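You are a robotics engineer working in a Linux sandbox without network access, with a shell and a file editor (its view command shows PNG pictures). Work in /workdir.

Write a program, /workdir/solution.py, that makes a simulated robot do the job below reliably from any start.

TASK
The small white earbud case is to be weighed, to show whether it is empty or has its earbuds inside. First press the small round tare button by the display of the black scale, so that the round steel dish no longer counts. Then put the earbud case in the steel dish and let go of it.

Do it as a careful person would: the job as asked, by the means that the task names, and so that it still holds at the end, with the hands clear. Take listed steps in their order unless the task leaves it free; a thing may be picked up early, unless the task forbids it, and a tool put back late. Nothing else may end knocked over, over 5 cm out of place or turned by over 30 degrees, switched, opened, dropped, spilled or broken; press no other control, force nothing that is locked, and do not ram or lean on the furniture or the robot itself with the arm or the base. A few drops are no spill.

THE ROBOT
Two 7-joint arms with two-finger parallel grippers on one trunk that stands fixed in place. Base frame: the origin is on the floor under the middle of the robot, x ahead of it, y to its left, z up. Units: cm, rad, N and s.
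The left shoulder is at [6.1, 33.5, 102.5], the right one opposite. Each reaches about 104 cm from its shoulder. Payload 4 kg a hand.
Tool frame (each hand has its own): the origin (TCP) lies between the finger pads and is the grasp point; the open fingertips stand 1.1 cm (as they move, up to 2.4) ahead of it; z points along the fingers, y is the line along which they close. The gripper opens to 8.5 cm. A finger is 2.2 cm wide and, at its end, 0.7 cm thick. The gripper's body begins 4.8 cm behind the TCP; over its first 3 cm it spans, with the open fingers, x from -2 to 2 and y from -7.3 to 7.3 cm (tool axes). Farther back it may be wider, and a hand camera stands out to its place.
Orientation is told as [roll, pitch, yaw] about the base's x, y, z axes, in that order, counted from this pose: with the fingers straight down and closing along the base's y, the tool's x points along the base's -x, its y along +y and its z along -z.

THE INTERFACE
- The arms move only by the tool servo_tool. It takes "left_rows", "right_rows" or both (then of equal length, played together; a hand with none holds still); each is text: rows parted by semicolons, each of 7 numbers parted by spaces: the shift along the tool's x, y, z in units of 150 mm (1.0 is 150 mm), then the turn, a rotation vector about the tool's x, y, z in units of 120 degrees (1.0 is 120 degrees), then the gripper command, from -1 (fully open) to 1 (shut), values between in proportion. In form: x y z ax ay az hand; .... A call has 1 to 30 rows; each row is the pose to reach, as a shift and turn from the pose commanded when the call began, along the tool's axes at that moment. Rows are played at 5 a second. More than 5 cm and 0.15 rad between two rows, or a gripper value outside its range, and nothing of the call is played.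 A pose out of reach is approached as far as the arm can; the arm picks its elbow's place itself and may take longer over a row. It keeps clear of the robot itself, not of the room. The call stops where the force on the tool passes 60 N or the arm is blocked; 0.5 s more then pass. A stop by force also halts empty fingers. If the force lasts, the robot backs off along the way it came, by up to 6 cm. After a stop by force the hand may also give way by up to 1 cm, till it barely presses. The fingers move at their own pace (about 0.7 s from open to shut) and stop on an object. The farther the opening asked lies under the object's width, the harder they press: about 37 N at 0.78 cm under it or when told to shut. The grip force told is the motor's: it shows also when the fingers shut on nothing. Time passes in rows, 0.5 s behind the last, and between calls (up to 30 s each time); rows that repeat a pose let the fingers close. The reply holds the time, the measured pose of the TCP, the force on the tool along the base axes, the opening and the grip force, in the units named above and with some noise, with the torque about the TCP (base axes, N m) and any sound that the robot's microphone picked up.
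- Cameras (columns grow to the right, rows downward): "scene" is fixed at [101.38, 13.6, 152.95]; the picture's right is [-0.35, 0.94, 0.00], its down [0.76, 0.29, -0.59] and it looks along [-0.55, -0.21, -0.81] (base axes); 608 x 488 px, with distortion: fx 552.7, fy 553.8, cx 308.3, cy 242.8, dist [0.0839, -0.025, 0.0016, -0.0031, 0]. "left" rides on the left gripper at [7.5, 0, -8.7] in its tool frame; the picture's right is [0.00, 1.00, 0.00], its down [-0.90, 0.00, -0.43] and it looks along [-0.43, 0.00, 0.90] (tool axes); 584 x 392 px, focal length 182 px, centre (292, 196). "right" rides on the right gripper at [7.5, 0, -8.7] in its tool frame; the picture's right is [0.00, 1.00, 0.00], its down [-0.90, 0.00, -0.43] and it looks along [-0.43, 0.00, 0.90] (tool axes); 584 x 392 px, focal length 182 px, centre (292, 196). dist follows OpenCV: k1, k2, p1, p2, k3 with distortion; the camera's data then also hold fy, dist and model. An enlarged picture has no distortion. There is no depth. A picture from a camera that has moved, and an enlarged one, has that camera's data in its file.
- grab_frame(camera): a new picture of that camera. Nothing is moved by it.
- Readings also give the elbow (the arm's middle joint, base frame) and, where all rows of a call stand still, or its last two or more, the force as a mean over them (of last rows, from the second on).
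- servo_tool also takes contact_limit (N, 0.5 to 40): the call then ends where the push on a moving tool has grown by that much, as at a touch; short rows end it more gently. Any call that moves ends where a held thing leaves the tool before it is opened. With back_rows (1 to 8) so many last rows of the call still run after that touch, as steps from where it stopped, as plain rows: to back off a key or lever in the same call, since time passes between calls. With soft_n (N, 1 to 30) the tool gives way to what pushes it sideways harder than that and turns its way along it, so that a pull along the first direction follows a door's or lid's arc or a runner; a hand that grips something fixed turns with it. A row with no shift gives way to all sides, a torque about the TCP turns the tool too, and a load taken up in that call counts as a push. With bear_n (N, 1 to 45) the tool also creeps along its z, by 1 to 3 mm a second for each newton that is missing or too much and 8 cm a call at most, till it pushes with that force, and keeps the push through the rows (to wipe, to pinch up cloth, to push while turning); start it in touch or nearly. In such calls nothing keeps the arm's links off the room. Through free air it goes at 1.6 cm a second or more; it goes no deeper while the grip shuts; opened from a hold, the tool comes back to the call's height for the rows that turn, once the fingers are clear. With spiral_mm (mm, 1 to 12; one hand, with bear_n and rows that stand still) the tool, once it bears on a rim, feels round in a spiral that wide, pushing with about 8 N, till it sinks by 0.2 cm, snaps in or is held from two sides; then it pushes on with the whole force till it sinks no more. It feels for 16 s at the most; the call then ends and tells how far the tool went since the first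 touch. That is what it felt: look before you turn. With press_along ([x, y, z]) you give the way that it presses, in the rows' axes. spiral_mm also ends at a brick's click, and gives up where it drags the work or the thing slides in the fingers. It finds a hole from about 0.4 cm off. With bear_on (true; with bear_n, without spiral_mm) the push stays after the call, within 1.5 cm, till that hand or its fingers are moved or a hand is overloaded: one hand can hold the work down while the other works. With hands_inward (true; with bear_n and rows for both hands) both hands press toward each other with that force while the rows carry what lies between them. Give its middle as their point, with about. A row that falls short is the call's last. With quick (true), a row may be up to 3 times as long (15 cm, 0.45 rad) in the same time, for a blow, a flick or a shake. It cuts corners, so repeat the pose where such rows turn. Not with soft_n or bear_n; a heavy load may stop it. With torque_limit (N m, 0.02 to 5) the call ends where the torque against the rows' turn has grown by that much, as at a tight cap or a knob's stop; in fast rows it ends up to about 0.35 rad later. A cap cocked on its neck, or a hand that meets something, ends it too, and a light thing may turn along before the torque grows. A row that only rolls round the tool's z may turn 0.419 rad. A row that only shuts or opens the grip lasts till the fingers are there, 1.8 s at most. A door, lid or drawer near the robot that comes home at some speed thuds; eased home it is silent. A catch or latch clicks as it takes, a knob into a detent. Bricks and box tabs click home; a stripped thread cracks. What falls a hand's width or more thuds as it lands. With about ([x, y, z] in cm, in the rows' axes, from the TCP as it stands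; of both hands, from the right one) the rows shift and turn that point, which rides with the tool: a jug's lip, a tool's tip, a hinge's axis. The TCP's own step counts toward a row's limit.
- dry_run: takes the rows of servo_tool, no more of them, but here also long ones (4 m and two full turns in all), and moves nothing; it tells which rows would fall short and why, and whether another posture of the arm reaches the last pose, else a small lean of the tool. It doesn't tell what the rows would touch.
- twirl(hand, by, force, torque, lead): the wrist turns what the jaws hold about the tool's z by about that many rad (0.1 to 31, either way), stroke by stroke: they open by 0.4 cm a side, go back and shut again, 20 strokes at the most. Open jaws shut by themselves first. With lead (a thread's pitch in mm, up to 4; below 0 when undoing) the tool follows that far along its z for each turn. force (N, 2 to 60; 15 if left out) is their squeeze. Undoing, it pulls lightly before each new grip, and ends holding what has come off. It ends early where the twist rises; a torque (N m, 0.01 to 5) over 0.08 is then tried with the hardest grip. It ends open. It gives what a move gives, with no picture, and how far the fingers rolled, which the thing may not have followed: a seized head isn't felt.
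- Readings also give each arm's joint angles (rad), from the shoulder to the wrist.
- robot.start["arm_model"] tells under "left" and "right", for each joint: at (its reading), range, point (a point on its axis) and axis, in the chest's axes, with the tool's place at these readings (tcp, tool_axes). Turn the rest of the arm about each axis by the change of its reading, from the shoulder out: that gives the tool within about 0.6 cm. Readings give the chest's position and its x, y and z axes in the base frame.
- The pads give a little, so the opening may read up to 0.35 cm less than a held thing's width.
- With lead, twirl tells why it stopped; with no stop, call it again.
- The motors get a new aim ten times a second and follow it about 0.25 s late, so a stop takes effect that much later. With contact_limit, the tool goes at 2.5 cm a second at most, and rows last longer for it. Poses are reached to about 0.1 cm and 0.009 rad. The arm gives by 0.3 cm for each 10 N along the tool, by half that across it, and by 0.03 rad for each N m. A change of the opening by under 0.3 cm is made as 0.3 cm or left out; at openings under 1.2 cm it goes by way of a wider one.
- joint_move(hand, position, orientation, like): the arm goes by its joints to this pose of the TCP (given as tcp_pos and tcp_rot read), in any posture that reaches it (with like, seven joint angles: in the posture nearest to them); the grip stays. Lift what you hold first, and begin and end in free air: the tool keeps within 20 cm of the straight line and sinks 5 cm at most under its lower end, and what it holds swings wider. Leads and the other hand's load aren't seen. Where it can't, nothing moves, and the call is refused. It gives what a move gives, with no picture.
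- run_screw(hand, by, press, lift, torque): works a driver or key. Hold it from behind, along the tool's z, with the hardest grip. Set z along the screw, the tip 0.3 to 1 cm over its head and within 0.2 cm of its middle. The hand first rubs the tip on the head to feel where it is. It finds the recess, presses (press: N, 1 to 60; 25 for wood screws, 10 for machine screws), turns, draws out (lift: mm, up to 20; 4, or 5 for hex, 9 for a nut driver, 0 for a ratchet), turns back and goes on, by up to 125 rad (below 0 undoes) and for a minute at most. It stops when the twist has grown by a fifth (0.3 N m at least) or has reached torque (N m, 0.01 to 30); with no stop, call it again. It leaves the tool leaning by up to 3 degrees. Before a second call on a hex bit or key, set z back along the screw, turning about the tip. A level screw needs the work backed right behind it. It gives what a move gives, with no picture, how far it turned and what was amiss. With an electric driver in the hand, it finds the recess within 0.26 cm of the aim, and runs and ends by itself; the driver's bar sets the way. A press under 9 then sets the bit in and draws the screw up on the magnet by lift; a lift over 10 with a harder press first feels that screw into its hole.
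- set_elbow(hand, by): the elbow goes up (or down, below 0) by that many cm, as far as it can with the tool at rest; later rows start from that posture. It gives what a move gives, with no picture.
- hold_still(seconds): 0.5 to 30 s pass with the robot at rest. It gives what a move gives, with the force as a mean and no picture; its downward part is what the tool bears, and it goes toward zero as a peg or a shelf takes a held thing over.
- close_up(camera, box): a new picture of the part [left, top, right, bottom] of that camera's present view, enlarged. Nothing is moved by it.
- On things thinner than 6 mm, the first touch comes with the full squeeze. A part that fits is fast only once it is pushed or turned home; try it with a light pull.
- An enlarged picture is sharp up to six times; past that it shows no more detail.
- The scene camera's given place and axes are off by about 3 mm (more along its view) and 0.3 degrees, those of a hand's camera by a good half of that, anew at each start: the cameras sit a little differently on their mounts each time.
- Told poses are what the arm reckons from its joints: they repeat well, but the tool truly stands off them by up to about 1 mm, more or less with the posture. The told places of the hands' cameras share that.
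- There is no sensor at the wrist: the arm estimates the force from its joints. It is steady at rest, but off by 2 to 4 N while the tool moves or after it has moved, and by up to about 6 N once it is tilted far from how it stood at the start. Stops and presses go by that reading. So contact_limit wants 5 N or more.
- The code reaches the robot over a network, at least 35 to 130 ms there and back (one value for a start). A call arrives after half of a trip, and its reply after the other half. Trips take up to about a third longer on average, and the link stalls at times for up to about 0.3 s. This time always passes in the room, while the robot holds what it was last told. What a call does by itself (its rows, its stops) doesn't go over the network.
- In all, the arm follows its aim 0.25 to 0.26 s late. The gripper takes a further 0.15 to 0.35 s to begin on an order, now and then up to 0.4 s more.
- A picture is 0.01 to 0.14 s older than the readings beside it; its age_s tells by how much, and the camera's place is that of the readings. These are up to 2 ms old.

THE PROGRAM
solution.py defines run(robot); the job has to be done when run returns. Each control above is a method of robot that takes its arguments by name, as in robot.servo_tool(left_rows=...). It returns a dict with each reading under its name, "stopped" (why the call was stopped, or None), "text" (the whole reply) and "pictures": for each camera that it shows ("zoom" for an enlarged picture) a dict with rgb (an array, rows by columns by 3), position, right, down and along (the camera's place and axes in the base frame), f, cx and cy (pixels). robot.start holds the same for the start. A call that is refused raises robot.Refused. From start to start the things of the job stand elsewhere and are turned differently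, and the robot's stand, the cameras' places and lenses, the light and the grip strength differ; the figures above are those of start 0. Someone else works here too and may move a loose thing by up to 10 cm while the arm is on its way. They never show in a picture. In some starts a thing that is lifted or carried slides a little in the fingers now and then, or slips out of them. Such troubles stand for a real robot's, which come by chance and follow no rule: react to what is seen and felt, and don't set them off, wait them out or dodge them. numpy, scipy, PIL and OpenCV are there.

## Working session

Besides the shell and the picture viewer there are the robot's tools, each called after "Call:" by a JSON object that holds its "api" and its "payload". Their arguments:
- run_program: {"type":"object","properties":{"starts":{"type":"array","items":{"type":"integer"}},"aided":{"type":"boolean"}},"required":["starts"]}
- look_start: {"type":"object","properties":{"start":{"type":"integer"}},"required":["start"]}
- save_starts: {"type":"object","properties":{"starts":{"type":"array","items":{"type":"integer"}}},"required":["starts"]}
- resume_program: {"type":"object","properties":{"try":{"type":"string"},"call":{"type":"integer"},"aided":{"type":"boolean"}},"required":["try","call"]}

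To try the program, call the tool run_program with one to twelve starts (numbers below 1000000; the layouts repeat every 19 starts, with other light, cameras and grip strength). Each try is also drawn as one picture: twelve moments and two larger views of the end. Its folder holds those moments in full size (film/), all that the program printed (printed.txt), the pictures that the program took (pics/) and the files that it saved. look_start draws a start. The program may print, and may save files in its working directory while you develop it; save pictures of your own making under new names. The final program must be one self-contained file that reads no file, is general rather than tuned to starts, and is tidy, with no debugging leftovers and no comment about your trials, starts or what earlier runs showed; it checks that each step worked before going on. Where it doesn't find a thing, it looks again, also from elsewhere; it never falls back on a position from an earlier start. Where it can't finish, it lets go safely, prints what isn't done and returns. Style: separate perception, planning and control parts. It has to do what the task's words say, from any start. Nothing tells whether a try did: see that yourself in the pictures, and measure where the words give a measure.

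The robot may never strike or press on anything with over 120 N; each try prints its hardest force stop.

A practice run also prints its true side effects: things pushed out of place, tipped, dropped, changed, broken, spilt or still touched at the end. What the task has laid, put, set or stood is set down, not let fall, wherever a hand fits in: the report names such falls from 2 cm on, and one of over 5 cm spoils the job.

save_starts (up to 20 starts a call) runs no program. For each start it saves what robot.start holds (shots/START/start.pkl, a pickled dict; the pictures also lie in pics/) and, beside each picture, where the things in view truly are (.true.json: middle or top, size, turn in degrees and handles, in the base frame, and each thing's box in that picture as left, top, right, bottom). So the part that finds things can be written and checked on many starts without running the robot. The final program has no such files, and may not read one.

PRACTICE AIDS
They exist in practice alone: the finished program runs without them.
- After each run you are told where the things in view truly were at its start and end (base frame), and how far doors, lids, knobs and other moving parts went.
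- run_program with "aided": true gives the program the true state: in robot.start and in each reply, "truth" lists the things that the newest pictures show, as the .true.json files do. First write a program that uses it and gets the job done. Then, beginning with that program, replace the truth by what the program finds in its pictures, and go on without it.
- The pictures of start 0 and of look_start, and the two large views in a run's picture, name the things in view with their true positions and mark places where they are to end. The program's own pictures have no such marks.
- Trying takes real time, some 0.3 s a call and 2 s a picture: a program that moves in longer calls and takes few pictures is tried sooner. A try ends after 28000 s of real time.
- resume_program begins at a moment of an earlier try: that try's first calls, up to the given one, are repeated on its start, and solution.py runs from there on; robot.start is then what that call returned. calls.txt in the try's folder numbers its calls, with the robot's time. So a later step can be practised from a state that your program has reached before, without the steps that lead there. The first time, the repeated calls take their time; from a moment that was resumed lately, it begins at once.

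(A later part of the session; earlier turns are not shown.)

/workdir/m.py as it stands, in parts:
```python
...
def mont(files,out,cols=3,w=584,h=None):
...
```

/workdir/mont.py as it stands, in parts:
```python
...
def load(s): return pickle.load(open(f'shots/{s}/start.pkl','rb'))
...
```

Call:
{"api": "run_program", "payload": {"starts": [1,2,4,7,12,15,17,18], "aided": true}}

```text
start 1: the program ran to its end; ended at 84 s after 59 calls; force stops 0; side effects: none; picture: runs/004_start1/film.png
truly, at the start (base frame, cm): kitchen scale tare button middle [60.4, 4.5, 75.9], slid to -0.0 (shut 0.0, open 0.2); earbud case middle [60.1, -24.6, 75.0], turned -34.0 degrees; parts dish middle [70.8, 10.0, 77.9], turned -90.0 degrees; kitchen scale middle [69.0, 10.0, 74.9], turned -90.0 degrees; mint spare pickup middle [83.2, 34.0, 74.9], turned -96.0 degrees
truly, at the end (base frame, cm): kitchen scale tare button middle [60.4, 4.5, 75.9], slid to -0.0 (shut 0.0, open 0.2); earbud case middle [70.8, 9.9, 78.2], turned 34.0 degrees; parts dish middle [70.8, 10.0, 77.9], turned -90.0 degrees; kitchen scale middle [69.0, 10.0, 74.9], turned -90.0 degrees; soldering iron lead middle [89.3, 8.4, 74.8]; mint spare pickup middle [83.2, 34.0, 74.9], turned -96.0 degrees; black spare pickup middle [88.2, 26.6, 74.9], turned -114.0 degrees; sanding block middle [84.7, -43.5, 75.5], turned -98.0 degrees
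truly, parts that move: kitchen scale tare button slides from 0 (shut) to 2 (open) mm: -0 at the start, -0 to 1.4 on the way, -0 at the end; soldering station power button slides from 0 (shut) to 2 (open) mm: -0 at the start, -0 to -0 on the way, -0 at the end; temperature dial turns from 0 (shut) to 270 (open) degrees: 135 at the start, 135 to 135 on the way, 135 at the end; top desk drawer unit drawer slides from 0 (shut) to 455 (open) mm: 0 at the start, 0 to 0 on the way, 0 at the end
1.511, 0.634, 0.724, 0.398] []
  t44.8 right [ 63.16 -20.32  76.53] w 7.6 F [1.1, 0.7, 1.4] q [-0.283, 1.009, -0.719, 1.524, 0.658, 0.665, 0.386] []
  t46.8 right [ 63.17 -20.35  76.53] w 4.99 F [1.3, 0.7, 1.6] q [-0.283, 1.009, -0.719, 1.524, 0.658, 0.665, 0.387] []
  t48.5 right [ 63.18 -20.38  83.15] w 0.96 F [-0.2, 0.1, -0.4] q [-0.323, 0.923, -0.81, 1.48, 0.604, 0.813, 0.415] ['stopped in row 5 (right hand): the held thing left the tool; the commanded pose is now the measured one']
LOST {'name': 'earbud case', 'centre': [65.0, -18.9, 75.0], 'size': [5.0, 4.6, 2.0], 'yaw': -25.0, 'tilt': 0, 'foot_top_z': [74.0, 76.0]}
  t51.9 right [ 59.15 -20.43  91.09] w 8.52 F [0.9, 0.5, -0.8] q [-0.393, 0.75, -0.894, 1.548, 0.506, 0.906, 0.424] []
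case {'name': 'earbud case', 'centre': [65.0, -18.9, 75.0], 'size': [5.0, 4.6, 2.0], 'yaw': -25.0, 'tilt': 0, 'foot_top_z': [74.0, 76.0]}
plan [-25.  15.]
  t57.0 right [ 61.02 -16.95  86.54] w 7.63 F [0.6, -0.1, 0.5] q [0.248, 0.695, -0.223, 1.527, 0.471, 0.812, -1.154] []
  t58.7 right [ 64.63 -18.81  79.46] w 7.63 F [-0.2, 0.3, 1.9] q [0.213, 0.85, -0.199, 1.473, 0.522, 0.705, -1.152] []
  t60.9 right [ 64.68 -18.73  76.56] w 7.63 F [0.2, 1.3, 1.7] q [0.227, 0.897, -0.173, 1.485, 0.538, 0.641, -1.169] []
  t62.9 right [ 64.67 -18.74  76.56] w 4.6 F [0.1, 1.0, 1.7] q [0.227, 0.897, -0.173, 1.487, 0.538, 0.639, -1.169] []
  t65.0 right [ 64.6  -18.63  84.02] w 4.6 F [-0.1, -1.1, -1.9] q [0.213, 0.784, -0.211, 1.438, 0.48, 0.801, -1.105] []
  t68.8 right [70.42  9.76 84.07] w 4.6 F [0.1, -0.8, -0.7] q [0.456, 1.194, -0.529, 0.599, 0.534, 1.161, -0.168] []
  t73.0 right [70.48  9.74 79.78] w 4.6 F [-0.4, -0.8, 1.4] q [0.443, 1.239, -0.541, 0.644, 0.572, 1.082, -0.194] ["stopped in row 17 (right hand): the force on the tool changed by as much as was asked; the commanded pose now lies on the row's line, as far along as the tool got"]
down {'name': 'earbud case', 'centre': [70.8, 9.9, 78.2], 'size': [5.0, 4.6, 2.0], 'yaw': 34.0, 'tilt': 0, 'foot_top_z': [77.2, 79.2]}
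  t74.3 right [70.48  9.74 79.77] w 6.31 F [-0.2, -0.5, 0.9] q [0.443, 1.239, -0.541, 0.644, 0.572, 1.082, -0.194] []
  t75.9 right [67.96  8.2  88.04] w 6.31 F [0.2, 0.9, -1.2] q [0.419, 1.07, -0.545, 0.761, 0.541, 1.145, -0.225] []
  t80.4 right [ 50.08 -30.05 100.21] w 6.31 F [1.6, 1.6, -1.4] q [-0.716, 0.332, -0.887, 1.778, 0.18, 0.916, 0.377] []
  t83.6 left [55.    9.97 96.34] w 0.0 F [-2.2, 1.0, 2.0] q [0.047, 0.574, -0.749, 1.559, 0.665, 1.011, 2.143] []

start 2: the program ran to its end; ended at 58 s after 40 calls; force stops 0; side effects: none; picture: runs/004_start2/film.png
truly, at the start (base frame, cm): kitchen scale tare button middle [65.4, 4.5, 75.9], slid to -0.0 (shut 0.0, open 0.2); earbud case middle [67.0, -7.1, 75.0], turned -101.0 degrees; parts dish middle [75.8, 10.0, 77.9], turned -90.0 degrees; kitchen scale middle [74.0, 10.0, 74.9], turned -90.0 degrees
truly, at the end (base frame, cm): kitchen scale tare button middle [65.4, 4.5, 75.9], slid to -0.0 (shut 0.0, open 0.2); earbud case middle [75.8, 10.0, 78.2], turned -58.0 degrees; parts dish middle [75.8, 10.0, 77.9], turned -90.0 degrees; kitchen scale middle [74.0, 10.0, 74.9], turned -90.0 degrees; soldering iron lead middle [94.3, 8.4, 74.8]; mint spare pickup middle [88.2, 34.0, 74.9], turned -96.0 degrees; black spare pickup middle [93.2, 26.6, 74.9], turned -114.0 degrees
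truly, parts that move: kitchen scale tare button slides from 0 (shut) to 2 (open) mm: -0 at the start, -0 to 2 on the way, -0 at the end; soldering station power button slides from 0 (shut) to 2 (open) mm: -0 at the start, -0 to -0 on the way, -0 at the end; temperature dial turns from 0 (shut) to 270 (open) degrees: 135 at the start, 135 to 135 on the way, 135 at the end; top desk drawer unit drawer slides from 0 (shut) to 455 (open) mm: 0 at the start, 0 to 0 on the way, 0 at the end
] w 0.0 F [0.6, 1.0, 1.3] q [0.29, 0.77, -0.354, 1.436, 0.602, 0.763, 2.227] []
  t10.3 left [65.42  4.43 79.71] w 0.0 F [0.8, 0.5, 0.9] q [0.283, 1.114, -0.463, 0.89, 0.443, 1.213, 2.478] []
  t13.9 left [65.41  4.5  78.14] w 0.0 F [-1.3, 1.3, 8.8] q [0.281, 1.131, -0.457, 0.904, 0.45, 1.182, 2.473] ['heard: click']
  t15.1 left [65.36  4.52 80.59] w 0.0 F [1.5, -0.3, 0.9] q [0.279, 1.11, -0.469, 0.869, 0.436, 1.246, 2.489] []
  t16.8 left [63.63  7.5  86.51] w 0.0 F [0.4, -0.6, 0.7] q [0.288, 0.77, -0.36, 1.436, 0.616, 0.763, 2.224] []
  t20.8 left [ 44.94  35.   103.9 ] w 0.0 F [1.5, 1.4, -0.1] q [-0.517, 0.257, -0.586, 1.632, 0.145, 1.292, 3.04] []
case {'name': 'earbud case', 'centre': [67.0, -7.1, 75.0], 'size': [5.0, 4.6, 2.0], 'yaw': -101.0, 'tilt': 0, 'foot_top_z': [74.0, 76.0]}
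plan [-11.   22.5]
  t26.1 right [ 54.02 -20.12  94.95] w 7.63 F [1.4, 0.0, 0.4] q [-0.086, 0.492, -0.607, 1.66, 0.492, 0.958, 0.707] []
  t31.1 right [62.38 -6.15 86.55] w 7.63 F [2.6, -1.0, 1.9] q [0.56, 0.73, -0.019, 1.478, 0.445, 0.689, -1.072] []
  t32.8 right [66.42 -7.02 79.56] w 7.63 F [0.9, -0.1, 1.5] q [0.522, 0.89, 0.003, 1.401, 0.454, 0.59, -1.054] []
  t35.0 right [66.37 -6.98 76.51] w 7.63 F [2.4, 0.9, 3.3] q [0.539, 0.941, 0.031, 1.41, 0.459, 0.534, -1.087] []
  t37.1 right [66.35 -6.95 76.56] w 5.0 F [2.6, 1.3, 2.0] q [0.543, 0.942, 0.031, 1.403, 0.457, 0.546, -1.086] []
  t39.2 right [66.38 -7.02 84.02] w 5.0 F [2.5, 0.0, -1.2] q [0.506, 0.826, -0.031, 1.37, 0.445, 0.693, -1.028] []
  t42.5 right [75.24  9.69 84.06] w 5.0 F [1.4, 0.0, 2.1] q [0.45, 1.189, -0.393, 0.616, 0.422, 0.981, -0.14] []
  t46.9 right [75.27  9.72 79.77] w 5.0 F [2.5, 0.4, 3.1] q [0.454, 1.239, -0.374, 0.635, 0.426, 0.918, -0.148] ["stopped in row 18 (right hand): the force on the tool changed by as much as was asked; the commanded pose now lies on the row's line, as far along as the tool got"]
down {'name': 'earbud case', 'centre': [75.8, 10.0, 78.2], 'size': [5.0, 4.6, 2.0], 'yaw': -58.0, 'tilt': 0, 'foot_top_z': [77.2, 79.2]}
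  t48.3 right [75.23  9.74 79.77] w 6.32 F [2.2, 0.0, 2.5] q [0.454, 1.239, -0.374, 0.637, 0.426, 0.918, -0.148] []
  t49.9 right [72.66  8.08 88.06] w 6.32 F [2.6, -0.3, 0.6] q [0.429, 1.056, -0.375, 0.784, 0.407, 0.958, -0.178] []
  t54.4 right [ 50.14 -30.07  99.99] w 6.32 F [2.7, 1.2, 1.5] q [-0.771, 0.25, -0.813, 1.901, -0.037, 0.731, 0.578] []
  t57.9 left [60.03 10.01 96.32] w 0.0 F [0.2, 1.2, 0.5] q [0.168, 0.611, -0.508, 1.4, 0.511, 1.007, 2.339] []

start 4: the program ran to its end; ended at 58 s after 40 calls; force stops 0; side effects: none; picture: runs/004_start4/film.png
truly, at the start (base frame, cm): kitchen scale tare button middle [55.4, 4.5, 75.9], slid to -0.0 (shut 0.0, open 0.2); earbud case middle [53.7, -28.6, 75.0], turned -129.0 degrees; parts dish middle [65.8, 10.0, 77.9], turned -90.0 degrees; kitchen scale middle [64.0, 10.0, 74.9], turned -90.0 degrees; soldering iron lead middle [84.3, 8.4, 74.8]; mint spare pickup middle [78.2, 34.0, 74.9], turned -96.0 degrees; black spare pickup middle [83.2, 26.6, 74.9], turned -114.0 degrees
truly, at the end (base frame, cm): kitchen scale tare button middle [55.4, 4.5, 75.9], slid to -0.0 (shut 0.0, open 0.2); earbud case middle [65.8, 10.0, 78.2], turned -54.0 degrees; parts dish middle [65.8, 10.0, 77.9], turned -90.0 degrees; kitchen scale middle [64.0, 10.0, 74.9], turned -90.0 degrees; soldering iron lead middle [84.3, 8.4, 74.8]; sanding block middle [79.7, -43.5, 75.5], turned -98.0 degrees; paint sample board middle [83.5, -28.5, 74.6], turned -81.0 degrees; mint spare pickup middle [78.2, 34.0, 74.9], turned -96.0 degrees; black spare pickup middle [83.2, 26.6, 74.9], turned -114.0 degrees
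truly, parts that move: kitchen scale tare button slides from 0 (shut) to 2 (open) mm: -0 at the start, -0 to 1.5 on the way, -0 at the end; soldering station power button slides from 0 (shut) to 2 (open) mm: -0 at the start, -0 to -0 on the way, -0 at the end; temperature dial turns from 0 (shut) to 270 (open) degrees: 135 at the start, 135 to 135 on the way, 135 at the end; top desk drawer unit drawer slides from 0 (shut) to 455 (open) mm: 0 at the start, 0 to 0 on the way, 0 at the end
2 left [55.36  4.48 78.31] w 0.0 F [0.6, 0.3, 1.1] q [0.199, 0.991, -0.641, 1.356, 0.642, 0.998, 2.171] ['heard: click', "stopped in row 15 (left hand): the force on the tool changed by as much as was asked; the commanded pose now lies on the row's line, as far along as the tool got"]
  t14.4 left [55.45  4.53 81.06] w 0.0 F [0.7, 1.3, -1.0] q [0.185, 0.96, -0.667, 1.325, 0.611, 1.065, 2.203] []
  t16.0 left [53.56  7.54 86.44] w 0.0 F [-0.2, -0.9, -0.8] q [0.244, 0.648, -0.534, 1.756, 0.843, 0.709, 1.869] []
  t19.6 left [ 45.03  34.99 104.01] w 0.0 F [1.3, -1.5, -1.1] q [-0.717, 0.323, -0.89, 1.621, 0.26, 1.318, 2.932] []
case {'name': 'earbud case', 'centre': [53.7, -28.6, 75.0], 'size': [5.0, 4.6, 2.0], 'yaw': -129.0, 'tilt': 0, 'foot_top_z': [74.0, 76.0]}
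plan [-39.    7.5]
  t25.3 right [ 47.91 -30.17  94.64] w 7.64 F [1.1, -0.5, 1.3] q [-0.337, 0.401, -0.604, 1.782, 0.337, 1.005, 0.702] []
  t30.5 right [ 50.42 -25.94  86.41] w 7.64 F [0.7, -1.0, 1.5] q [0.169, 0.504, -0.075, 1.852, 0.208, 0.719, -1.065] []
  t32.2 right [ 53.57 -28.47  79.38] w 7.6 F [-0.8, -0.1, 2.8] q [0.129, 0.675, -0.04, 1.829, 0.232, 0.56, -1.03] []
  t34.4 right [ 53.6  -28.46  76.51] w 7.6 F [-0.2, -1.0, 3.0] q [0.127, 0.735, -0.042, 1.843, 0.271, 0.49, -1.07] []
  t36.3 right [ 53.59 -28.47  76.5 ] w 5.02 F [-0.1, -1.2, 3.2] q [0.129, 0.735, -0.04, 1.843, 0.269, 0.49, -1.073] []
  t38.4 right [ 53.52 -28.49  83.87] w 5.02 F [0.8, -0.7, -1.4] q [0.098, 0.595, -0.082, 1.791, 0.223, 0.686, -1.016] []
  t43.5 right [65.57  9.85 83.94] w 5.02 F [0.2, -2.2, 0.0] q [0.522, 1.175, -0.414, 0.585, 0.401, 1.293, -0.126] []
  t47.6 right [65.64  9.92 79.75] w 5.02 F [0.3, 0.0, 3.4] q [0.518, 1.215, -0.401, 0.63, 0.405, 1.21, -0.136] ["stopped in row 17 (right hand): the force on the tool changed by as much as was asked; the commanded pose now lies on the row's line, as far along as the tool got"]
down {'name': 'earbud case', 'centre': [65.8, 10.1, 78.2], 'size': [5.0, 4.6, 2.0], 'yaw': -54.0, 'tilt': 0, 'foot_top_z': [77.2, 79.2]}
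  t49.0 right [65.63  9.92 79.75] w 6.35 F [0.3, 0.2, 2.7] q [0.518, 1.215, -0.401, 0.63, 0.405, 1.21, -0.136] []
  t50.6 right [63.23  8.12 87.97] w 6.35 F [1.2, -0.1, 0.8] q [0.492, 1.042, -0.412, 0.754, 0.379, 1.264, -0.152] []
  t54.7 right [ 49.94 -29.88 100.13] w 6.35 F [1.5, 0.9, 1.9] q [-0.401, 0.333, -0.562, 1.67, 0.131, 1.073, 0.445] []
  t57.8 left [49.95  9.98 96.35] w 0.0 F [1.2, 1.8, -0.5] q [0.056, 0.475, -0.754, 1.709, 0.632, 0.948, 2.084] []

start 7: the program ran to its end; ended at 55 s after 40 calls; force stops 0; side effects: none; picture: runs/004_start7/film.png
truly, at the start (base frame, cm): kitchen scale tare button middle [65.4, -0.5, 75.9], slid to -0.0 (shut 0.0, open 0.2); earbud case middle [91.6, -13.1, 75.0], turned -86.0 degrees; parts dish middle [75.8, 5.0, 77.9], turned -90.0 degrees; kitchen scale middle [74.0, 5.0, 74.9], turned -90.0 degrees
truly, at the end (base frame, cm): kitchen scale tare button middle [65.4, -0.5, 75.9], slid to -0.0 (shut 0.0, open 0.2); earbud case middle [75.8, 4.9, 78.2], turned -61.0 degrees; parts dish middle [75.8, 5.0, 77.9], turned -90.0 degrees; kitchen scale middle [74.0, 5.0, 74.9], turned -90.0 degrees; soldering iron lead middle [94.3, 3.4, 74.8]; mint spare pickup middle [88.2, 29.0, 74.9], turned -96.0 degrees; black spare pickup middle [93.2, 21.6, 74.9], turned -114.0 degrees
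truly, parts that move: kitchen scale tare button slides from 0 (shut) to 2 (open) mm: -0 at the start, -0 to 1.4 on the way, -0 at the end; soldering station power button slides from 0 (shut) to 2 (open) mm: -0 at the start, -0 to -0 on the way, -0 at the end; temperature dial turns from 0 (shut) to 270 (open) degrees: 135 at the start, 135 to 135 on the way, 135 at the end
45 -0.51 78.21] w 0.0 F [0.0, 0.0, 3.4] q [0.363, 1.206, -0.508, 0.737, 0.494, 1.281, 2.429] ['heard: click', "stopped in row 15 (left hand): the force on the tool changed by as much as was asked; the commanded pose now lies on the row's line, as far along as the tool got"]
  t14.1 left [65.41 -0.46 81.01] w 0.0 F [2.0, -0.4, -0.7] q [0.365, 1.175, -0.513, 0.714, 0.485, 1.333, 2.438] []
  t15.7 left [63.59  2.44 86.51] w 0.0 F [2.8, 0.1, 0.7] q [0.354, 0.827, -0.408, 1.328, 0.661, 0.846, 2.145] []
  t19.8 left [ 45.06  35.06 104.04] w 0.0 F [0.4, -0.4, 0.4] q [-0.576, 0.278, -0.681, 1.62, 0.183, 1.307, 3.009] []
case {'name': 'earbud case', 'centre': [91.6, -13.1, 75.0], 'size': [5.0, 4.6, 2.0], 'yaw': -86.0, 'tilt': 0, 'foot_top_z': [74.0, 76.0]}
plan [ 4.  32.5]
  t25.0 right [ 67.28 -23.4   94.65] w 7.64 F [-1.0, -0.3, -1.6] q [-0.133, 0.675, -0.539, 1.367, 0.492, 0.913, 0.99] []
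  t29.8 right [ 86.68 -13.52  86.44] w 7.6 F [-0.4, -0.8, -0.4] q [0.248, 1.075, -0.077, 0.822, 0.264, 0.705, -0.347] []
  t31.1 right [ 90.63 -13.2   79.51] w 7.6 F [-0.9, 0.9, -0.6] q [0.248, 1.288, -0.075, 0.562, 0.25, 0.745, -0.321] []
  t33.3 right [ 90.65 -13.11  76.58] w 7.6 F [-0.4, -1.5, -0.1] q [0.251, 1.326, -0.066, 0.571, 0.253, 0.696, -0.328] []
  t35.2 right [ 90.64 -13.11  76.59] w 5.0 F [-0.4, -1.3, -0.1] q [0.251, 1.326, -0.066, 0.572, 0.253, 0.696, -0.328] []
  t37.2 right [ 90.64 -13.2   84.07] w 5.0 F [0.1, -0.5, -0.3] q [0.248, 1.237, -0.079, 0.534, 0.239, 0.822, -0.297] []
  t40.5 right [74.96  4.54 84.05] w 5.0 F [1.3, -0.8, -1.9] q [0.403, 0.99, -0.206, 1.121, 0.332, 0.49, -0.215] []
  t44.6 right [75.02  4.6  79.78] w 5.0 F [-0.2, -1.5, 0.0] q [0.415, 1.049, -0.178, 1.138, 0.337, 0.41, -0.23] ["stopped in row 18 (right hand): the force on the tool changed by as much as was asked; the commanded pose now lies on the row's line, as far along as the tool got"]
down {'name': 'earbud case', 'centre': [75.9, 5.0, 78.2], 'size': [5.0, 4.6, 2.0], 'yaw': -61.0, 'tilt': 0, 'foot_top_z': [77.2, 79.2]}
  t46.0 right [74.95  4.52 79.8 ] w 6.32 F [0.0, -1.1, -0.5] q [0.415, 1.047, -0.178, 1.143, 0.337, 0.408, -0.232] []
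  t47.6 right [72.25  3.09 87.99] w 6.32 F [0.5, -0.7, -0.9] q [0.387, 0.869, -0.211, 1.246, 0.318, 0.482, -0.209] []
  t51.6 right [ 50.   -30.04  99.83] w 6.32 F [-0.6, -0.1, -1.6] q [-1.143, 0.276, -1.155, 2.065, -0.103, 0.476, 0.653] []
  t55.2 left [60.05  5.07 96.28] w 0.0 F [0.6, 0.6, 2.5] q [0.244, 0.677, -0.562, 1.306, 0.583, 1.077, 2.238] []

start 12: the program ran to its end; ended at 73 s after 53 calls; force stops 0; side effects: none; picture: runs/004_start12/film.png
truly, at the start (base frame, cm): kitchen scale tare button middle [65.4, 9.5, 75.9], slid to -0.0 (shut 0.0, open 0.2); earbud case middle [80.4, -26.7, 75.0], turned -131.0 degrees; parts dish middle [75.8, 15.0, 77.9], turned -90.0 degrees; kitchen scale middle [74.0, 15.0, 74.9], turned -90.0 degrees
truly, at the end (base frame, cm): kitchen scale tare button middle [65.4, 9.5, 75.9], slid to -0.0 (shut 0.0, open 0.2); earbud case middle [75.8, 15.0, 78.2], turned -56.0 degrees; parts dish middle [75.8, 15.0, 77.9], turned -90.0 degrees; kitchen scale middle [74.0, 15.0, 74.9], turned -90.0 degrees; soldering iron lead middle [94.3, 13.4, 74.8]; mint spare pickup middle [88.2, 39.0, 74.9], turned -96.0 degrees; black spare pickup middle [93.2, 31.6, 74.9], turned -114.0 degrees
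truly, parts that move: kitchen scale tare button slides from 0 (shut) to 2 (open) mm: -0 at the start, -0 to 1.5 on the way, -0 at the end; soldering station power button slides from 0 (shut) to 2 (open) mm: -0 at the start, -0 to -0 on the way, -0 at the end; temperature dial turns from 0 (shut) to 270 (open) degrees: 135 at the start, 135 to 135 on the way, 135 at the end; dryer switch slides from 0 (shut) to 24 (open) mm: 0 at the start, 0 to 0 on the way, 0 at the end; top desk drawer unit drawer slides from 0 (shut) to 455 (open) mm: 0 at the start, 0 to 0 on the way, 0 at the end
, 0.831, 0.955] []
  t31.8 right [ 79.97 -27.26  76.49] w 7.63 F [0.0, -0.6, -0.3] q [-0.201, 1.175, -0.363, 0.935, -0.024, 0.796, 0.97] []
  t33.8 right [ 79.97 -27.25  76.51] w 4.61 F [-0.1, -0.5, -0.3] q [-0.201, 1.173, -0.363, 0.937, -0.024, 0.796, 0.97] []
  t35.6 right [ 79.95 -27.2   84.06] w 3.12 F [-2.2, -0.4, -1.4] q [-0.197, 1.072, -0.363, 0.904, -0.03, 0.92, 0.93] ['stopped in row 7 (right hand): the held thing left the tool; the commanded pose is now the measured one']
LOST {'name': 'earbud case', 'centre': [78.8, -26.7, 75.0], 'size': [5.0, 4.6, 2.0], 'yaw': -124.0, 'tilt': 0, 'foot_top_z': [74.0, 76.0]}
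  t39.1 right [ 75.88 -27.26  92.11] w 8.52 F [-1.1, 0.7, 0.1] q [-0.229, 0.887, -0.379, 1.033, -0.042, 0.972, 0.899] []
case {'name': 'earbud case', 'centre': [78.8, -26.7, 75.0], 'size': [5.0, 4.6, 2.0], 'yaw': -124.0, 'tilt': 0, 'foot_top_z': [74.0, 76.0]}
plan [-34.  25.]
  t44.6 right [ 74.91 -23.94  86.55] w 7.63 F [-0.7, -1.0, 1.2] q [0.471, 0.901, 0.422, 1.189, -0.016, 0.792, -0.836] []
  t46.3 right [ 78.22 -26.34  79.53] w 7.63 F [0.3, 0.2, 1.6] q [0.393, 1.052, 0.396, 1.096, -0.038, 0.726, -0.813] []
  t48.6 right [ 78.21 -26.33  76.49] w 7.63 F [0.1, 0.0, 1.2] q [0.401, 1.098, 0.401, 1.108, -0.04, 0.672, -0.833] []
  t50.6 right [ 78.22 -26.31  76.53] w 4.99 F [0.5, -0.2, 1.5] q [0.4, 1.096, 0.398, 1.112, -0.04, 0.667, -0.826] []
  t52.7 right [ 78.2  -26.31  84.07] w 4.99 F [-0.1, -0.8, -2.0] q [0.4, 0.99, 0.403, 1.077, -0.026, 0.801, -0.798] []
  t57.8 right [75.34 14.62 84.05] w 4.99 F [-1.4, -1.7, -0.8] q [0.592, 1.25, -0.028, 0.436, 0.021, 1.023, 0.0] []
  t62.3 right [75.27 14.6  79.75] w 4.99 F [-0.5, 1.2, -0.4] q [0.593, 1.274, -0.024, 0.525, 0.026, 0.902, -0.005] ["stopped in row 19 (right hand): the force on the tool changed by as much as was asked; the commanded pose now lies on the row's line, as far along as the tool got"]
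down {'name': 'earbud case', 'centre': [75.8, 15.0, 78.2], 'size': [5.0, 4.6, 2.0], 'yaw': -56.0, 'tilt': 0, 'foot_top_z': [77.2, 79.2]}
  t63.6 right [75.27 14.6  79.75] w 6.31 F [-0.3, 1.2, -0.8] q [0.595, 1.274, -0.024, 0.525, 0.026, 0.902, -0.005] []
  t65.2 right [72.77 12.89 87.99] w 6.31 F [-0.3, 0.4, -2.0] q [0.588, 1.086, -0.033, 0.681, 0.03, 0.944, -0.002] []
  t70.0 right [ 49.94 -29.95 100.19] w 6.31 F [0.1, -0.6, -0.3] q [-0.41, 0.169, -0.318, 1.936, -0.339, 0.74, 0.93] []
  t73.0 left [59.98 14.93 96.26] w 0.0 F [-0.8, -0.6, 0.4] q [0.086, 0.559, -0.471, 1.484, 0.459, 0.944, 2.443] []

start 15: the program ran to its end; ended at 57 s after 40 calls; force stops 0; side effects: none; picture: runs/004_start15/film.png
truly, at the start (base frame, cm): kitchen scale tare button middle [65.4, -0.5, 75.9], slid to -0.0 (shut 0.0, open 0.2); earbud case middle [84.2, -9.6, 75.0], turned 9.0 degrees; parts dish middle [75.8, 5.0, 77.9], turned -90.0 degrees; kitchen scale middle [74.0, 5.0, 74.9], turned -90.0 degrees
truly, at the end (base frame, cm): kitchen scale tare button middle [65.4, -0.5, 75.9], slid to -0.0 (shut 0.0, open 0.2); earbud case middle [75.7, 5.0, 78.2], turned 29.0 degrees; parts dish middle [75.8, 5.0, 77.9], turned -90.0 degrees; kitchen scale middle [74.0, 5.0, 74.9], turned -90.0 degrees; soldering iron lead middle [94.3, 3.4, 74.8]; mint spare pickup middle [88.2, 29.0, 74.9], turned -96.0 degrees; black spare pickup middle [93.2, 21.6, 74.9], turned -114.0 degrees
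truly, parts that move: kitchen scale tare button slides from 0 (shut) to 2 (open) mm: -0 at the start, -0 to 1.5 on the way, -0 at the end; soldering station power button slides from 0 (shut) to 2 (open) mm: -0 at the start, -0 to -0 on the way, -0 at the end; temperature dial turns from 0 (shut) to 270 (open) degrees: 135 at the start, 135 to 135 on the way, 135 at the end; top desk drawer unit drawer slides from 0 (shut) to 455 (open) mm: 0 at the start, 0 to 0 on the way, 0 at the end
 []
  t13.6 left [65.42 -0.51 78.35] w 0.0 F [-1.6, -0.4, 3.3] q [0.353, 1.218, -0.565, 0.723, 0.552, 1.306, 2.41] ['heard: click', "stopped in row 14 (left hand): the force on the tool changed by as much as was asked; the commanded pose now lies on the row's line, as far along as the tool got"]
  t14.8 left [65.36 -0.47 81.05] w 0.0 F [-0.3, -0.4, 0.9] q [0.346, 1.178, -0.574, 0.726, 0.541, 1.333, 2.417] []
  t16.5 left [63.54  2.55 86.51] w 0.0 F [-0.8, -0.9, -0.3] q [0.326, 0.838, -0.466, 1.333, 0.724, 0.864, 2.1] []
  t20.8 left [ 45.08  34.94 104.05] w 0.0 F [-1.1, -0.5, -0.8] q [-0.634, 0.3, -0.771, 1.613, 0.215, 1.318, 2.971] []
case {'name': 'earbud case', 'centre': [84.2, -9.6, 75.0], 'size': [5.0, 4.6, 2.0], 'yaw': 9.0, 'tilt': 0, 'foot_top_z': [74.0, 76.0]}
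plan [ 9. 20.]
  t25.8 right [ 63.03 -22.19  94.95] w 7.6 F [-1.0, -1.6, 1.0] q [-0.105, 0.649, -0.52, 1.363, 0.384, 1.038, 1.127] []
  t30.4 right [ 79.62 -10.3   86.49] w 7.63 F [-0.6, 0.0, 0.8] q [0.286, 1.047, -0.099, 0.785, 0.169, 0.976, -0.232] []
  t32.2 right [83.64 -9.62 79.48] w 7.63 F [0.7, -0.7, 1.3] q [0.29, 1.251, -0.089, 0.553, 0.162, 0.991, -0.215] []
  t34.4 right [83.72 -9.7  76.51] w 7.6 F [-1.7, -0.2, 1.7] q [0.29, 1.288, -0.086, 0.569, 0.162, 0.941, -0.218] []
  t36.5 right [83.67 -9.76 76.54] w 4.61 F [-0.6, 0.9, 1.0] q [0.29, 1.293, -0.086, 0.553, 0.162, 0.958, -0.213] []
  t38.6 right [83.67 -9.69 84.11] w 4.61 F [-0.5, 0.7, -0.3] q [0.291, 1.216, -0.089, 0.483, 0.154, 1.1, -0.199] []
  t41.4 right [75.29  4.72 83.94] w 4.61 F [-1.2, -0.9, 0.7] q [0.45, 1.126, -0.159, 0.703, 0.175, 0.97, -0.066] []
  t45.8 right [75.39  4.77 79.74] w 4.61 F [0.3, -0.5, 1.8] q [0.449, 1.173, -0.155, 0.733, 0.176, 0.892, -0.061] ["stopped in row 18 (right hand): the force on the tool changed by as much as was asked; the commanded pose now lies on the row's line, as far along as the tool got"]
down {'name': 'earbud case', 'centre': [75.8, 5.0, 78.2], 'size': [5.0, 4.6, 2.0], 'yaw': 29.0, 'tilt': 0, 'foot_top_z': [77.2, 79.2]}
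  t47.1 right [75.3   4.75 79.71] w 6.35 F [0.6, -0.9, 0.7] q [0.449, 1.171, -0.155, 0.738, 0.176, 0.89, -0.063] []
  t48.7 right [72.72  3.21 88.04] w 6.35 F [-0.4, -0.5, 0.5] q [0.435, 0.997, -0.164, 0.852, 0.164, 0.956, -0.073] []
  t52.9 right [ 50.   -30.03  99.94] w 6.35 F [-0.5, -1.0, 0.6] q [-0.367, 0.192, -0.356, 1.883, -0.154, 0.784, 0.618] []
  t56.6 left [59.97  4.96 96.32] w 0.0 F [-1.2, 0.6, -0.5] q [0.222, 0.689, -0.613, 1.302, 0.623, 1.096, 2.211] []

start 17: the program ran to its end; ended at 54 s after 40 calls; force stops 0; side effects: none; picture: runs/004_start17/film.png
truly, at the start (base frame, cm): kitchen scale tare button middle [55.4, -0.5, 75.9], slid to -0.0 (shut 0.0, open 0.2); earbud case middle [80.3, -12.0, 75.0], turned 34.0 degrees; parts dish middle [65.8, 5.0, 77.9], turned -90.0 degrees; kitchen scale middle [64.0, 5.0, 74.9], turned -90.0 degrees
truly, at the end (base frame, cm): kitchen scale tare button middle [55.4, -0.5, 75.9], slid to -0.0 (shut 0.0, open 0.2); earbud case middle [65.7, 5.1, 78.2], turned 33.0 degrees; parts dish middle [65.8, 5.0, 77.9], turned -90.0 degrees; kitchen scale middle [64.0, 5.0, 74.9], turned -90.0 degrees; soldering iron lead middle [84.3, 3.4, 74.8]; paint sample board middle [83.5, -33.5, 74.6], turned -81.0 degrees; sanding block middle [79.7, -48.5, 75.5], turned -98.0 degrees; mint spare pickup middle [78.2, 29.0, 74.9], turned -96.0 degrees; black spare pickup middle [83.2, 21.6, 74.9], turned -114.0 degrees
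truly, parts that move: kitchen scale tare button slides from 0 (shut) to 2 (open) mm: -0 at the start, -0 to 1.6 on the way, -0 at the end; soldering station power button slides from 0 (shut) to 2 (open) mm: -0 at the start, -0 to -0 on the way, -0 at the end; temperature dial turns from 0 (shut) to 270 (open) degrees: 135 at the start, 135 to 135 on the way, 135 at the end; top desk drawer unit drawer slides from 0 (shut) to 455 (open) mm: 0 at the start, 0 to 0 on the way, 0 at the end; dryer switch slides from 0 (shut) to 24 (open) mm: 0 at the start, 0 to 0 on the way, 0 at the end
8.28] w 0.0 F [-2.8, -2.1, 1.6] q [0.325, 1.023, -0.569, 1.227, 0.557, 1.044, 2.194] ['heard: click', "stopped in row 15 (left hand): the force on the tool changed by as much as was asked; the commanded pose now lies on the row's line, as far along as the tool got"]
  t15.3 left [55.3  -0.41 81.03] w 0.0 F [-1.9, -1.1, 0.0] q [0.323, 0.981, -0.581, 1.218, 0.543, 1.091, 2.201] []
  t16.8 left [53.63  2.45 86.51] w 0.0 F [-1.3, -1.0, -1.9] q [0.403, 0.682, -0.442, 1.646, 0.759, 0.749, 1.88] []
  t20.8 left [ 44.94  35.06 103.94] w 0.0 F [-2.2, -1.5, 0.1] q [-0.63, 0.288, -0.747, 1.625, 0.197, 1.306, 2.991] []
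case {'name': 'earbud case', 'centre': [80.3, -12.0, 75.0], 'size': [5.0, 4.6, 2.0], 'yaw': 34.0, 'tilt': 0, 'foot_top_z': [74.0, 76.0]}
plan [34.  12.5]
  t25.1 right [ 62.35 -23.7   94.37] w 7.63 F [-1.1, -0.8, -0.5] q [-0.07, 0.654, -0.363, 1.316, 0.194, 1.096, 1.456] []
  t28.8 right [ 76.73 -14.48  86.53] w 7.63 F [-0.4, -0.9, -0.5] q [0.199, 1.04, -0.073, 0.761, -0.01, 1.138, 0.365] []
  t30.5 right [ 79.98 -12.19  79.43] w 7.63 F [-0.7, -0.1, -0.5] q [0.23, 1.241, -0.063, 0.538, -0.01, 1.157, 0.351] []
  t32.6 right [ 80.   -12.16  76.52] w 7.63 F [-0.7, -0.5, -0.3] q [0.225, 1.276, -0.068, 0.555, -0.016, 1.108, 0.36] []
  t34.6 right [ 80.01 -12.15  76.56] w 4.61 F [-0.7, -0.3, -0.4] q [0.225, 1.274, -0.068, 0.557, -0.016, 1.107, 0.36] []
  t36.6 right [ 80.   -12.19  83.97] w 4.61 F [-0.6, -0.7, -1.4] q [0.227, 1.208, -0.068, 0.468, -0.016, 1.262, 0.351] []
  t39.8 right [65.47  4.76 83.85] w 4.61 F [-0.2, 0.1, -1.2] q [0.555, 0.972, -0.019, 0.995, 0.017, 0.956, 0.009] []
  t43.8 right [65.61  4.85 79.77] w 4.61 F [-0.3, -0.7, 0.9] q [0.557, 1.025, -0.016, 1.023, 0.019, 0.876, -0.002] ["stopped in row 17 (right hand): the force on the tool changed by as much as was asked; the commanded pose now lies on the row's line, as far along as the tool got"]
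down {'name': 'earbud case', 'centre': [65.8, 5.1, 78.2], 'size': [5.0, 4.6, 2.0], 'yaw': 33.0, 'tilt': 0, 'foot_top_z': [77.2, 79.2]}
  t45.2 right [65.57  4.83 79.77] w 6.32 F [-0.3, -0.6, 0.7] q [0.557, 1.023, -0.016, 1.025, 0.019, 0.874, -0.002] []
  t46.8 right [62.94  3.18 87.99] w 6.32 F [-0.1, -1.0, -0.5] q [0.553, 0.852, -0.023, 1.11, 0.021, 0.96, -0.003] []
  t50.6 right [ 49.79 -29.93  99.87] w 6.32 F [0.5, -0.6, 0.1] q [-0.082, 0.234, -0.079, 1.777, -0.122, 0.949, 0.641] []
  t53.9 left [50.    4.98 96.34] w 0.0 F [-3.0, -1.3, -1.5] q [0.237, 0.515, -0.653, 1.611, 0.611, 0.991, 2.037] []

start 18: the program ran to its end; ended at 59 s after 40 calls; force stops 0; side effects: none; picture: runs/004_start18/film.png
truly, at the start (base frame, cm): kitchen scale tare button middle [65.4, 9.5, 75.9], slid to -0.0 (shut 0.0, open 0.2); earbud case middle [67.3, -10.7, 75.0], turned -76.0 degrees; parts dish middle [75.8, 15.0, 77.9], turned -90.0 degrees
truly, at the end (base frame, cm): kitchen scale tare button middle [65.4, 9.5, 75.9], slid to -0.0 (shut 0.0, open 0.2); earbud case middle [75.8, 15.0, 78.2], turned -55.0 degrees; parts dish middle [75.8, 15.0, 77.9], turned -90.0 degrees; kitchen scale middle [74.0, 15.0, 74.9], turned -90.0 degrees; soldering iron lead middle [94.3, 13.5, 74.8]; mint spare pickup middle [88.2, 39.0, 74.9], turned -96.0 degrees; black spare pickup middle [93.2, 31.6, 74.9], turned -114.0 degrees
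truly, parts that move: kitchen scale tare button slides from 0 (shut) to 2 (open) mm: -0 at the start, -0 to 1.5 on the way, -0 at the end; soldering station power button slides from 0 (shut) to 2 (open) mm: -0 at the start, -0 to -0 on the way, -0 at the end; temperature dial turns from 0 (shut) to 270 (open) degrees: 135 at the start, 135 to 135 on the way, 135 at the end; top desk drawer unit drawer slides from 0 (shut) to 455 (open) mm: 0 at the start, 0 to 0 on the way, 0 at the end
 t14.8 left [65.4   9.51 78.31] w 0.0 F [-0.8, 1.5, 2.4] q [0.258, 1.056, -0.283, 1.018, 0.278, 1.101, 2.609] ['heard: click', "stopped in row 14 (left hand): the force on the tool changed by as much as was asked; the commanded pose now lies on the row's line, as far along as the tool got"]
  t16.1 left [65.44  9.47 81.01] w 0.0 F [-0.9, 2.9, -0.9] q [0.258, 1.025, -0.291, 0.997, 0.274, 1.155, 2.613] []
  t17.7 left [63.54 12.56 86.52] w 0.0 F [0.6, 1.7, -0.1] q [0.283, 0.702, -0.195, 1.534, 0.426, 0.648, 2.426] []
  t21.4 left [ 45.01  35.04 103.94] w 0.0 F [0.3, -0.8, 0.0] q [-0.466, 0.255, -0.525, 1.625, 0.131, 1.3, 3.063] []
case {'name': 'earbud case', 'centre': [67.3, -10.7, 75.0], 'size': [5.0, 4.6, 2.0], 'yaw': -76.0, 'tilt': 0, 'foot_top_z': [74.0, 76.0]}
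plan [14. 25.]
  t26.3 right [ 54.26 -22.94  94.91] w 7.64 F [-0.7, -0.6, 0.0] q [-0.169, 0.435, -0.511, 1.728, 0.29, 0.822, 1.183] []
  t31.0 right [ 62.73 -11.92  86.54] w 7.64 F [0.2, -2.0, 2.3] q [0.419, 0.634, 0.045, 1.703, 0.115, 0.375, -0.241] []
  t32.7 right [ 66.56 -10.79  79.54] w 7.64 F [0.1, -1.3, 2.0] q [0.386, 0.819, 0.024, 1.604, 0.105, 0.284, -0.225] []
  t35.0 right [ 66.63 -10.86  76.53] w 7.6 F [1.4, -0.1, 2.5] q [0.401, 0.874, 0.045, 1.613, 0.106, 0.222, -0.236] []
  t37.0 right [ 66.63 -10.86  76.56] w 5.0 F [1.5, -0.1, 2.4] q [0.401, 0.874, 0.045, 1.613, 0.106, 0.222, -0.236] []
  t39.2 right [ 66.59 -10.94  84.05] w 5.0 F [0.7, -0.3, -1.5] q [0.389, 0.744, 0.024, 1.574, 0.103, 0.396, -0.216] []
  t43.0 right [75.14 14.66 83.91] w 5.0 F [0.2, -2.2, 1.7] q [0.581, 1.243, -0.101, 0.463, 0.108, 1.004, -0.026] []
  t47.3 right [75.24 14.63 79.76] w 5.0 F [0.5, -0.3, 1.9] q [0.578, 1.276, -0.099, 0.525, 0.108, 0.902, -0.028] ["stopped in row 18 (right hand): the force on the tool changed by as much as was asked; the commanded pose now lies on the row's line, as far along as the tool got"]
down {'name': 'earbud case', 'centre': [75.8, 15.0, 78.2], 'size': [5.0, 4.6, 2.0], 'yaw': -55.0, 'tilt': 0, 'foot_top_z': [77.2, 79.2]}
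  t48.9 right [75.23 14.62 79.73] w 6.36 F [0.1, -0.1, 1.2] q [0.578, 1.286, -0.101, 0.499, 0.106, 0.927, -0.024] []
  t50.6 right [72.71 12.85 88.01] w 6.36 F [0.7, -1.5, 0.0] q [0.567, 1.08, -0.105, 0.696, 0.11, 0.929, -0.03] []
  t55.4 right [ 49.83 -29.91 100.01] w 6.36 F [1.0, 0.0, 1.8] q [-0.52, 0.178, -0.443, 1.944, -0.311, 0.719, 0.911] []
  t58.6 left [60.03 14.98 96.35] w 0.0 F [-1.8, 1.2, 0.7] q [0.089, 0.555, -0.464, 1.484, 0.457, 0.944, 2.443] []
```

```bash
cd /workdir; cat > data.py <<'E'
import pickle,glob,json,numpy as np
def logs(pattern='runs/*'):
    for d in sorted(glob.glob(pattern)):
        try: L=pickle.load(open(d+'/log.pkl','rb'))
        except Exception: continue
        for i,e in enumerate(L):
            if isinstance(e,dict): e['run']=d.split('/')[-1]; e['i']=i; yield e
def shot(s):
    d=pickle.load(open(f'shots/{s}/start.pkl','rb'));T={}
    for c in ['scene','left','right']:
        for t in json.load(open(f'shots/{s}/pics/000_{c}.true.json'))['things']: T[t['name']]=t
    return d,T
E
python3 -c "
from data import *;from m import mont
E=list(logs('runs/004*'))
def sheet(tags,out,cols=4,w=450): mont([e['cam']['rgb'][...,::-1].copy() for t in tags for e in E if e['tag']==t][:16],out,cols,w)
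sheet(['scale_zoom','tared_zoom'],'view/a.png')
sheet(['hover','lost2'],'view/b.png')
sheet(['end_left_zoom','end_zoom'],'view/c.png')
"
```

```text
(no output)
```

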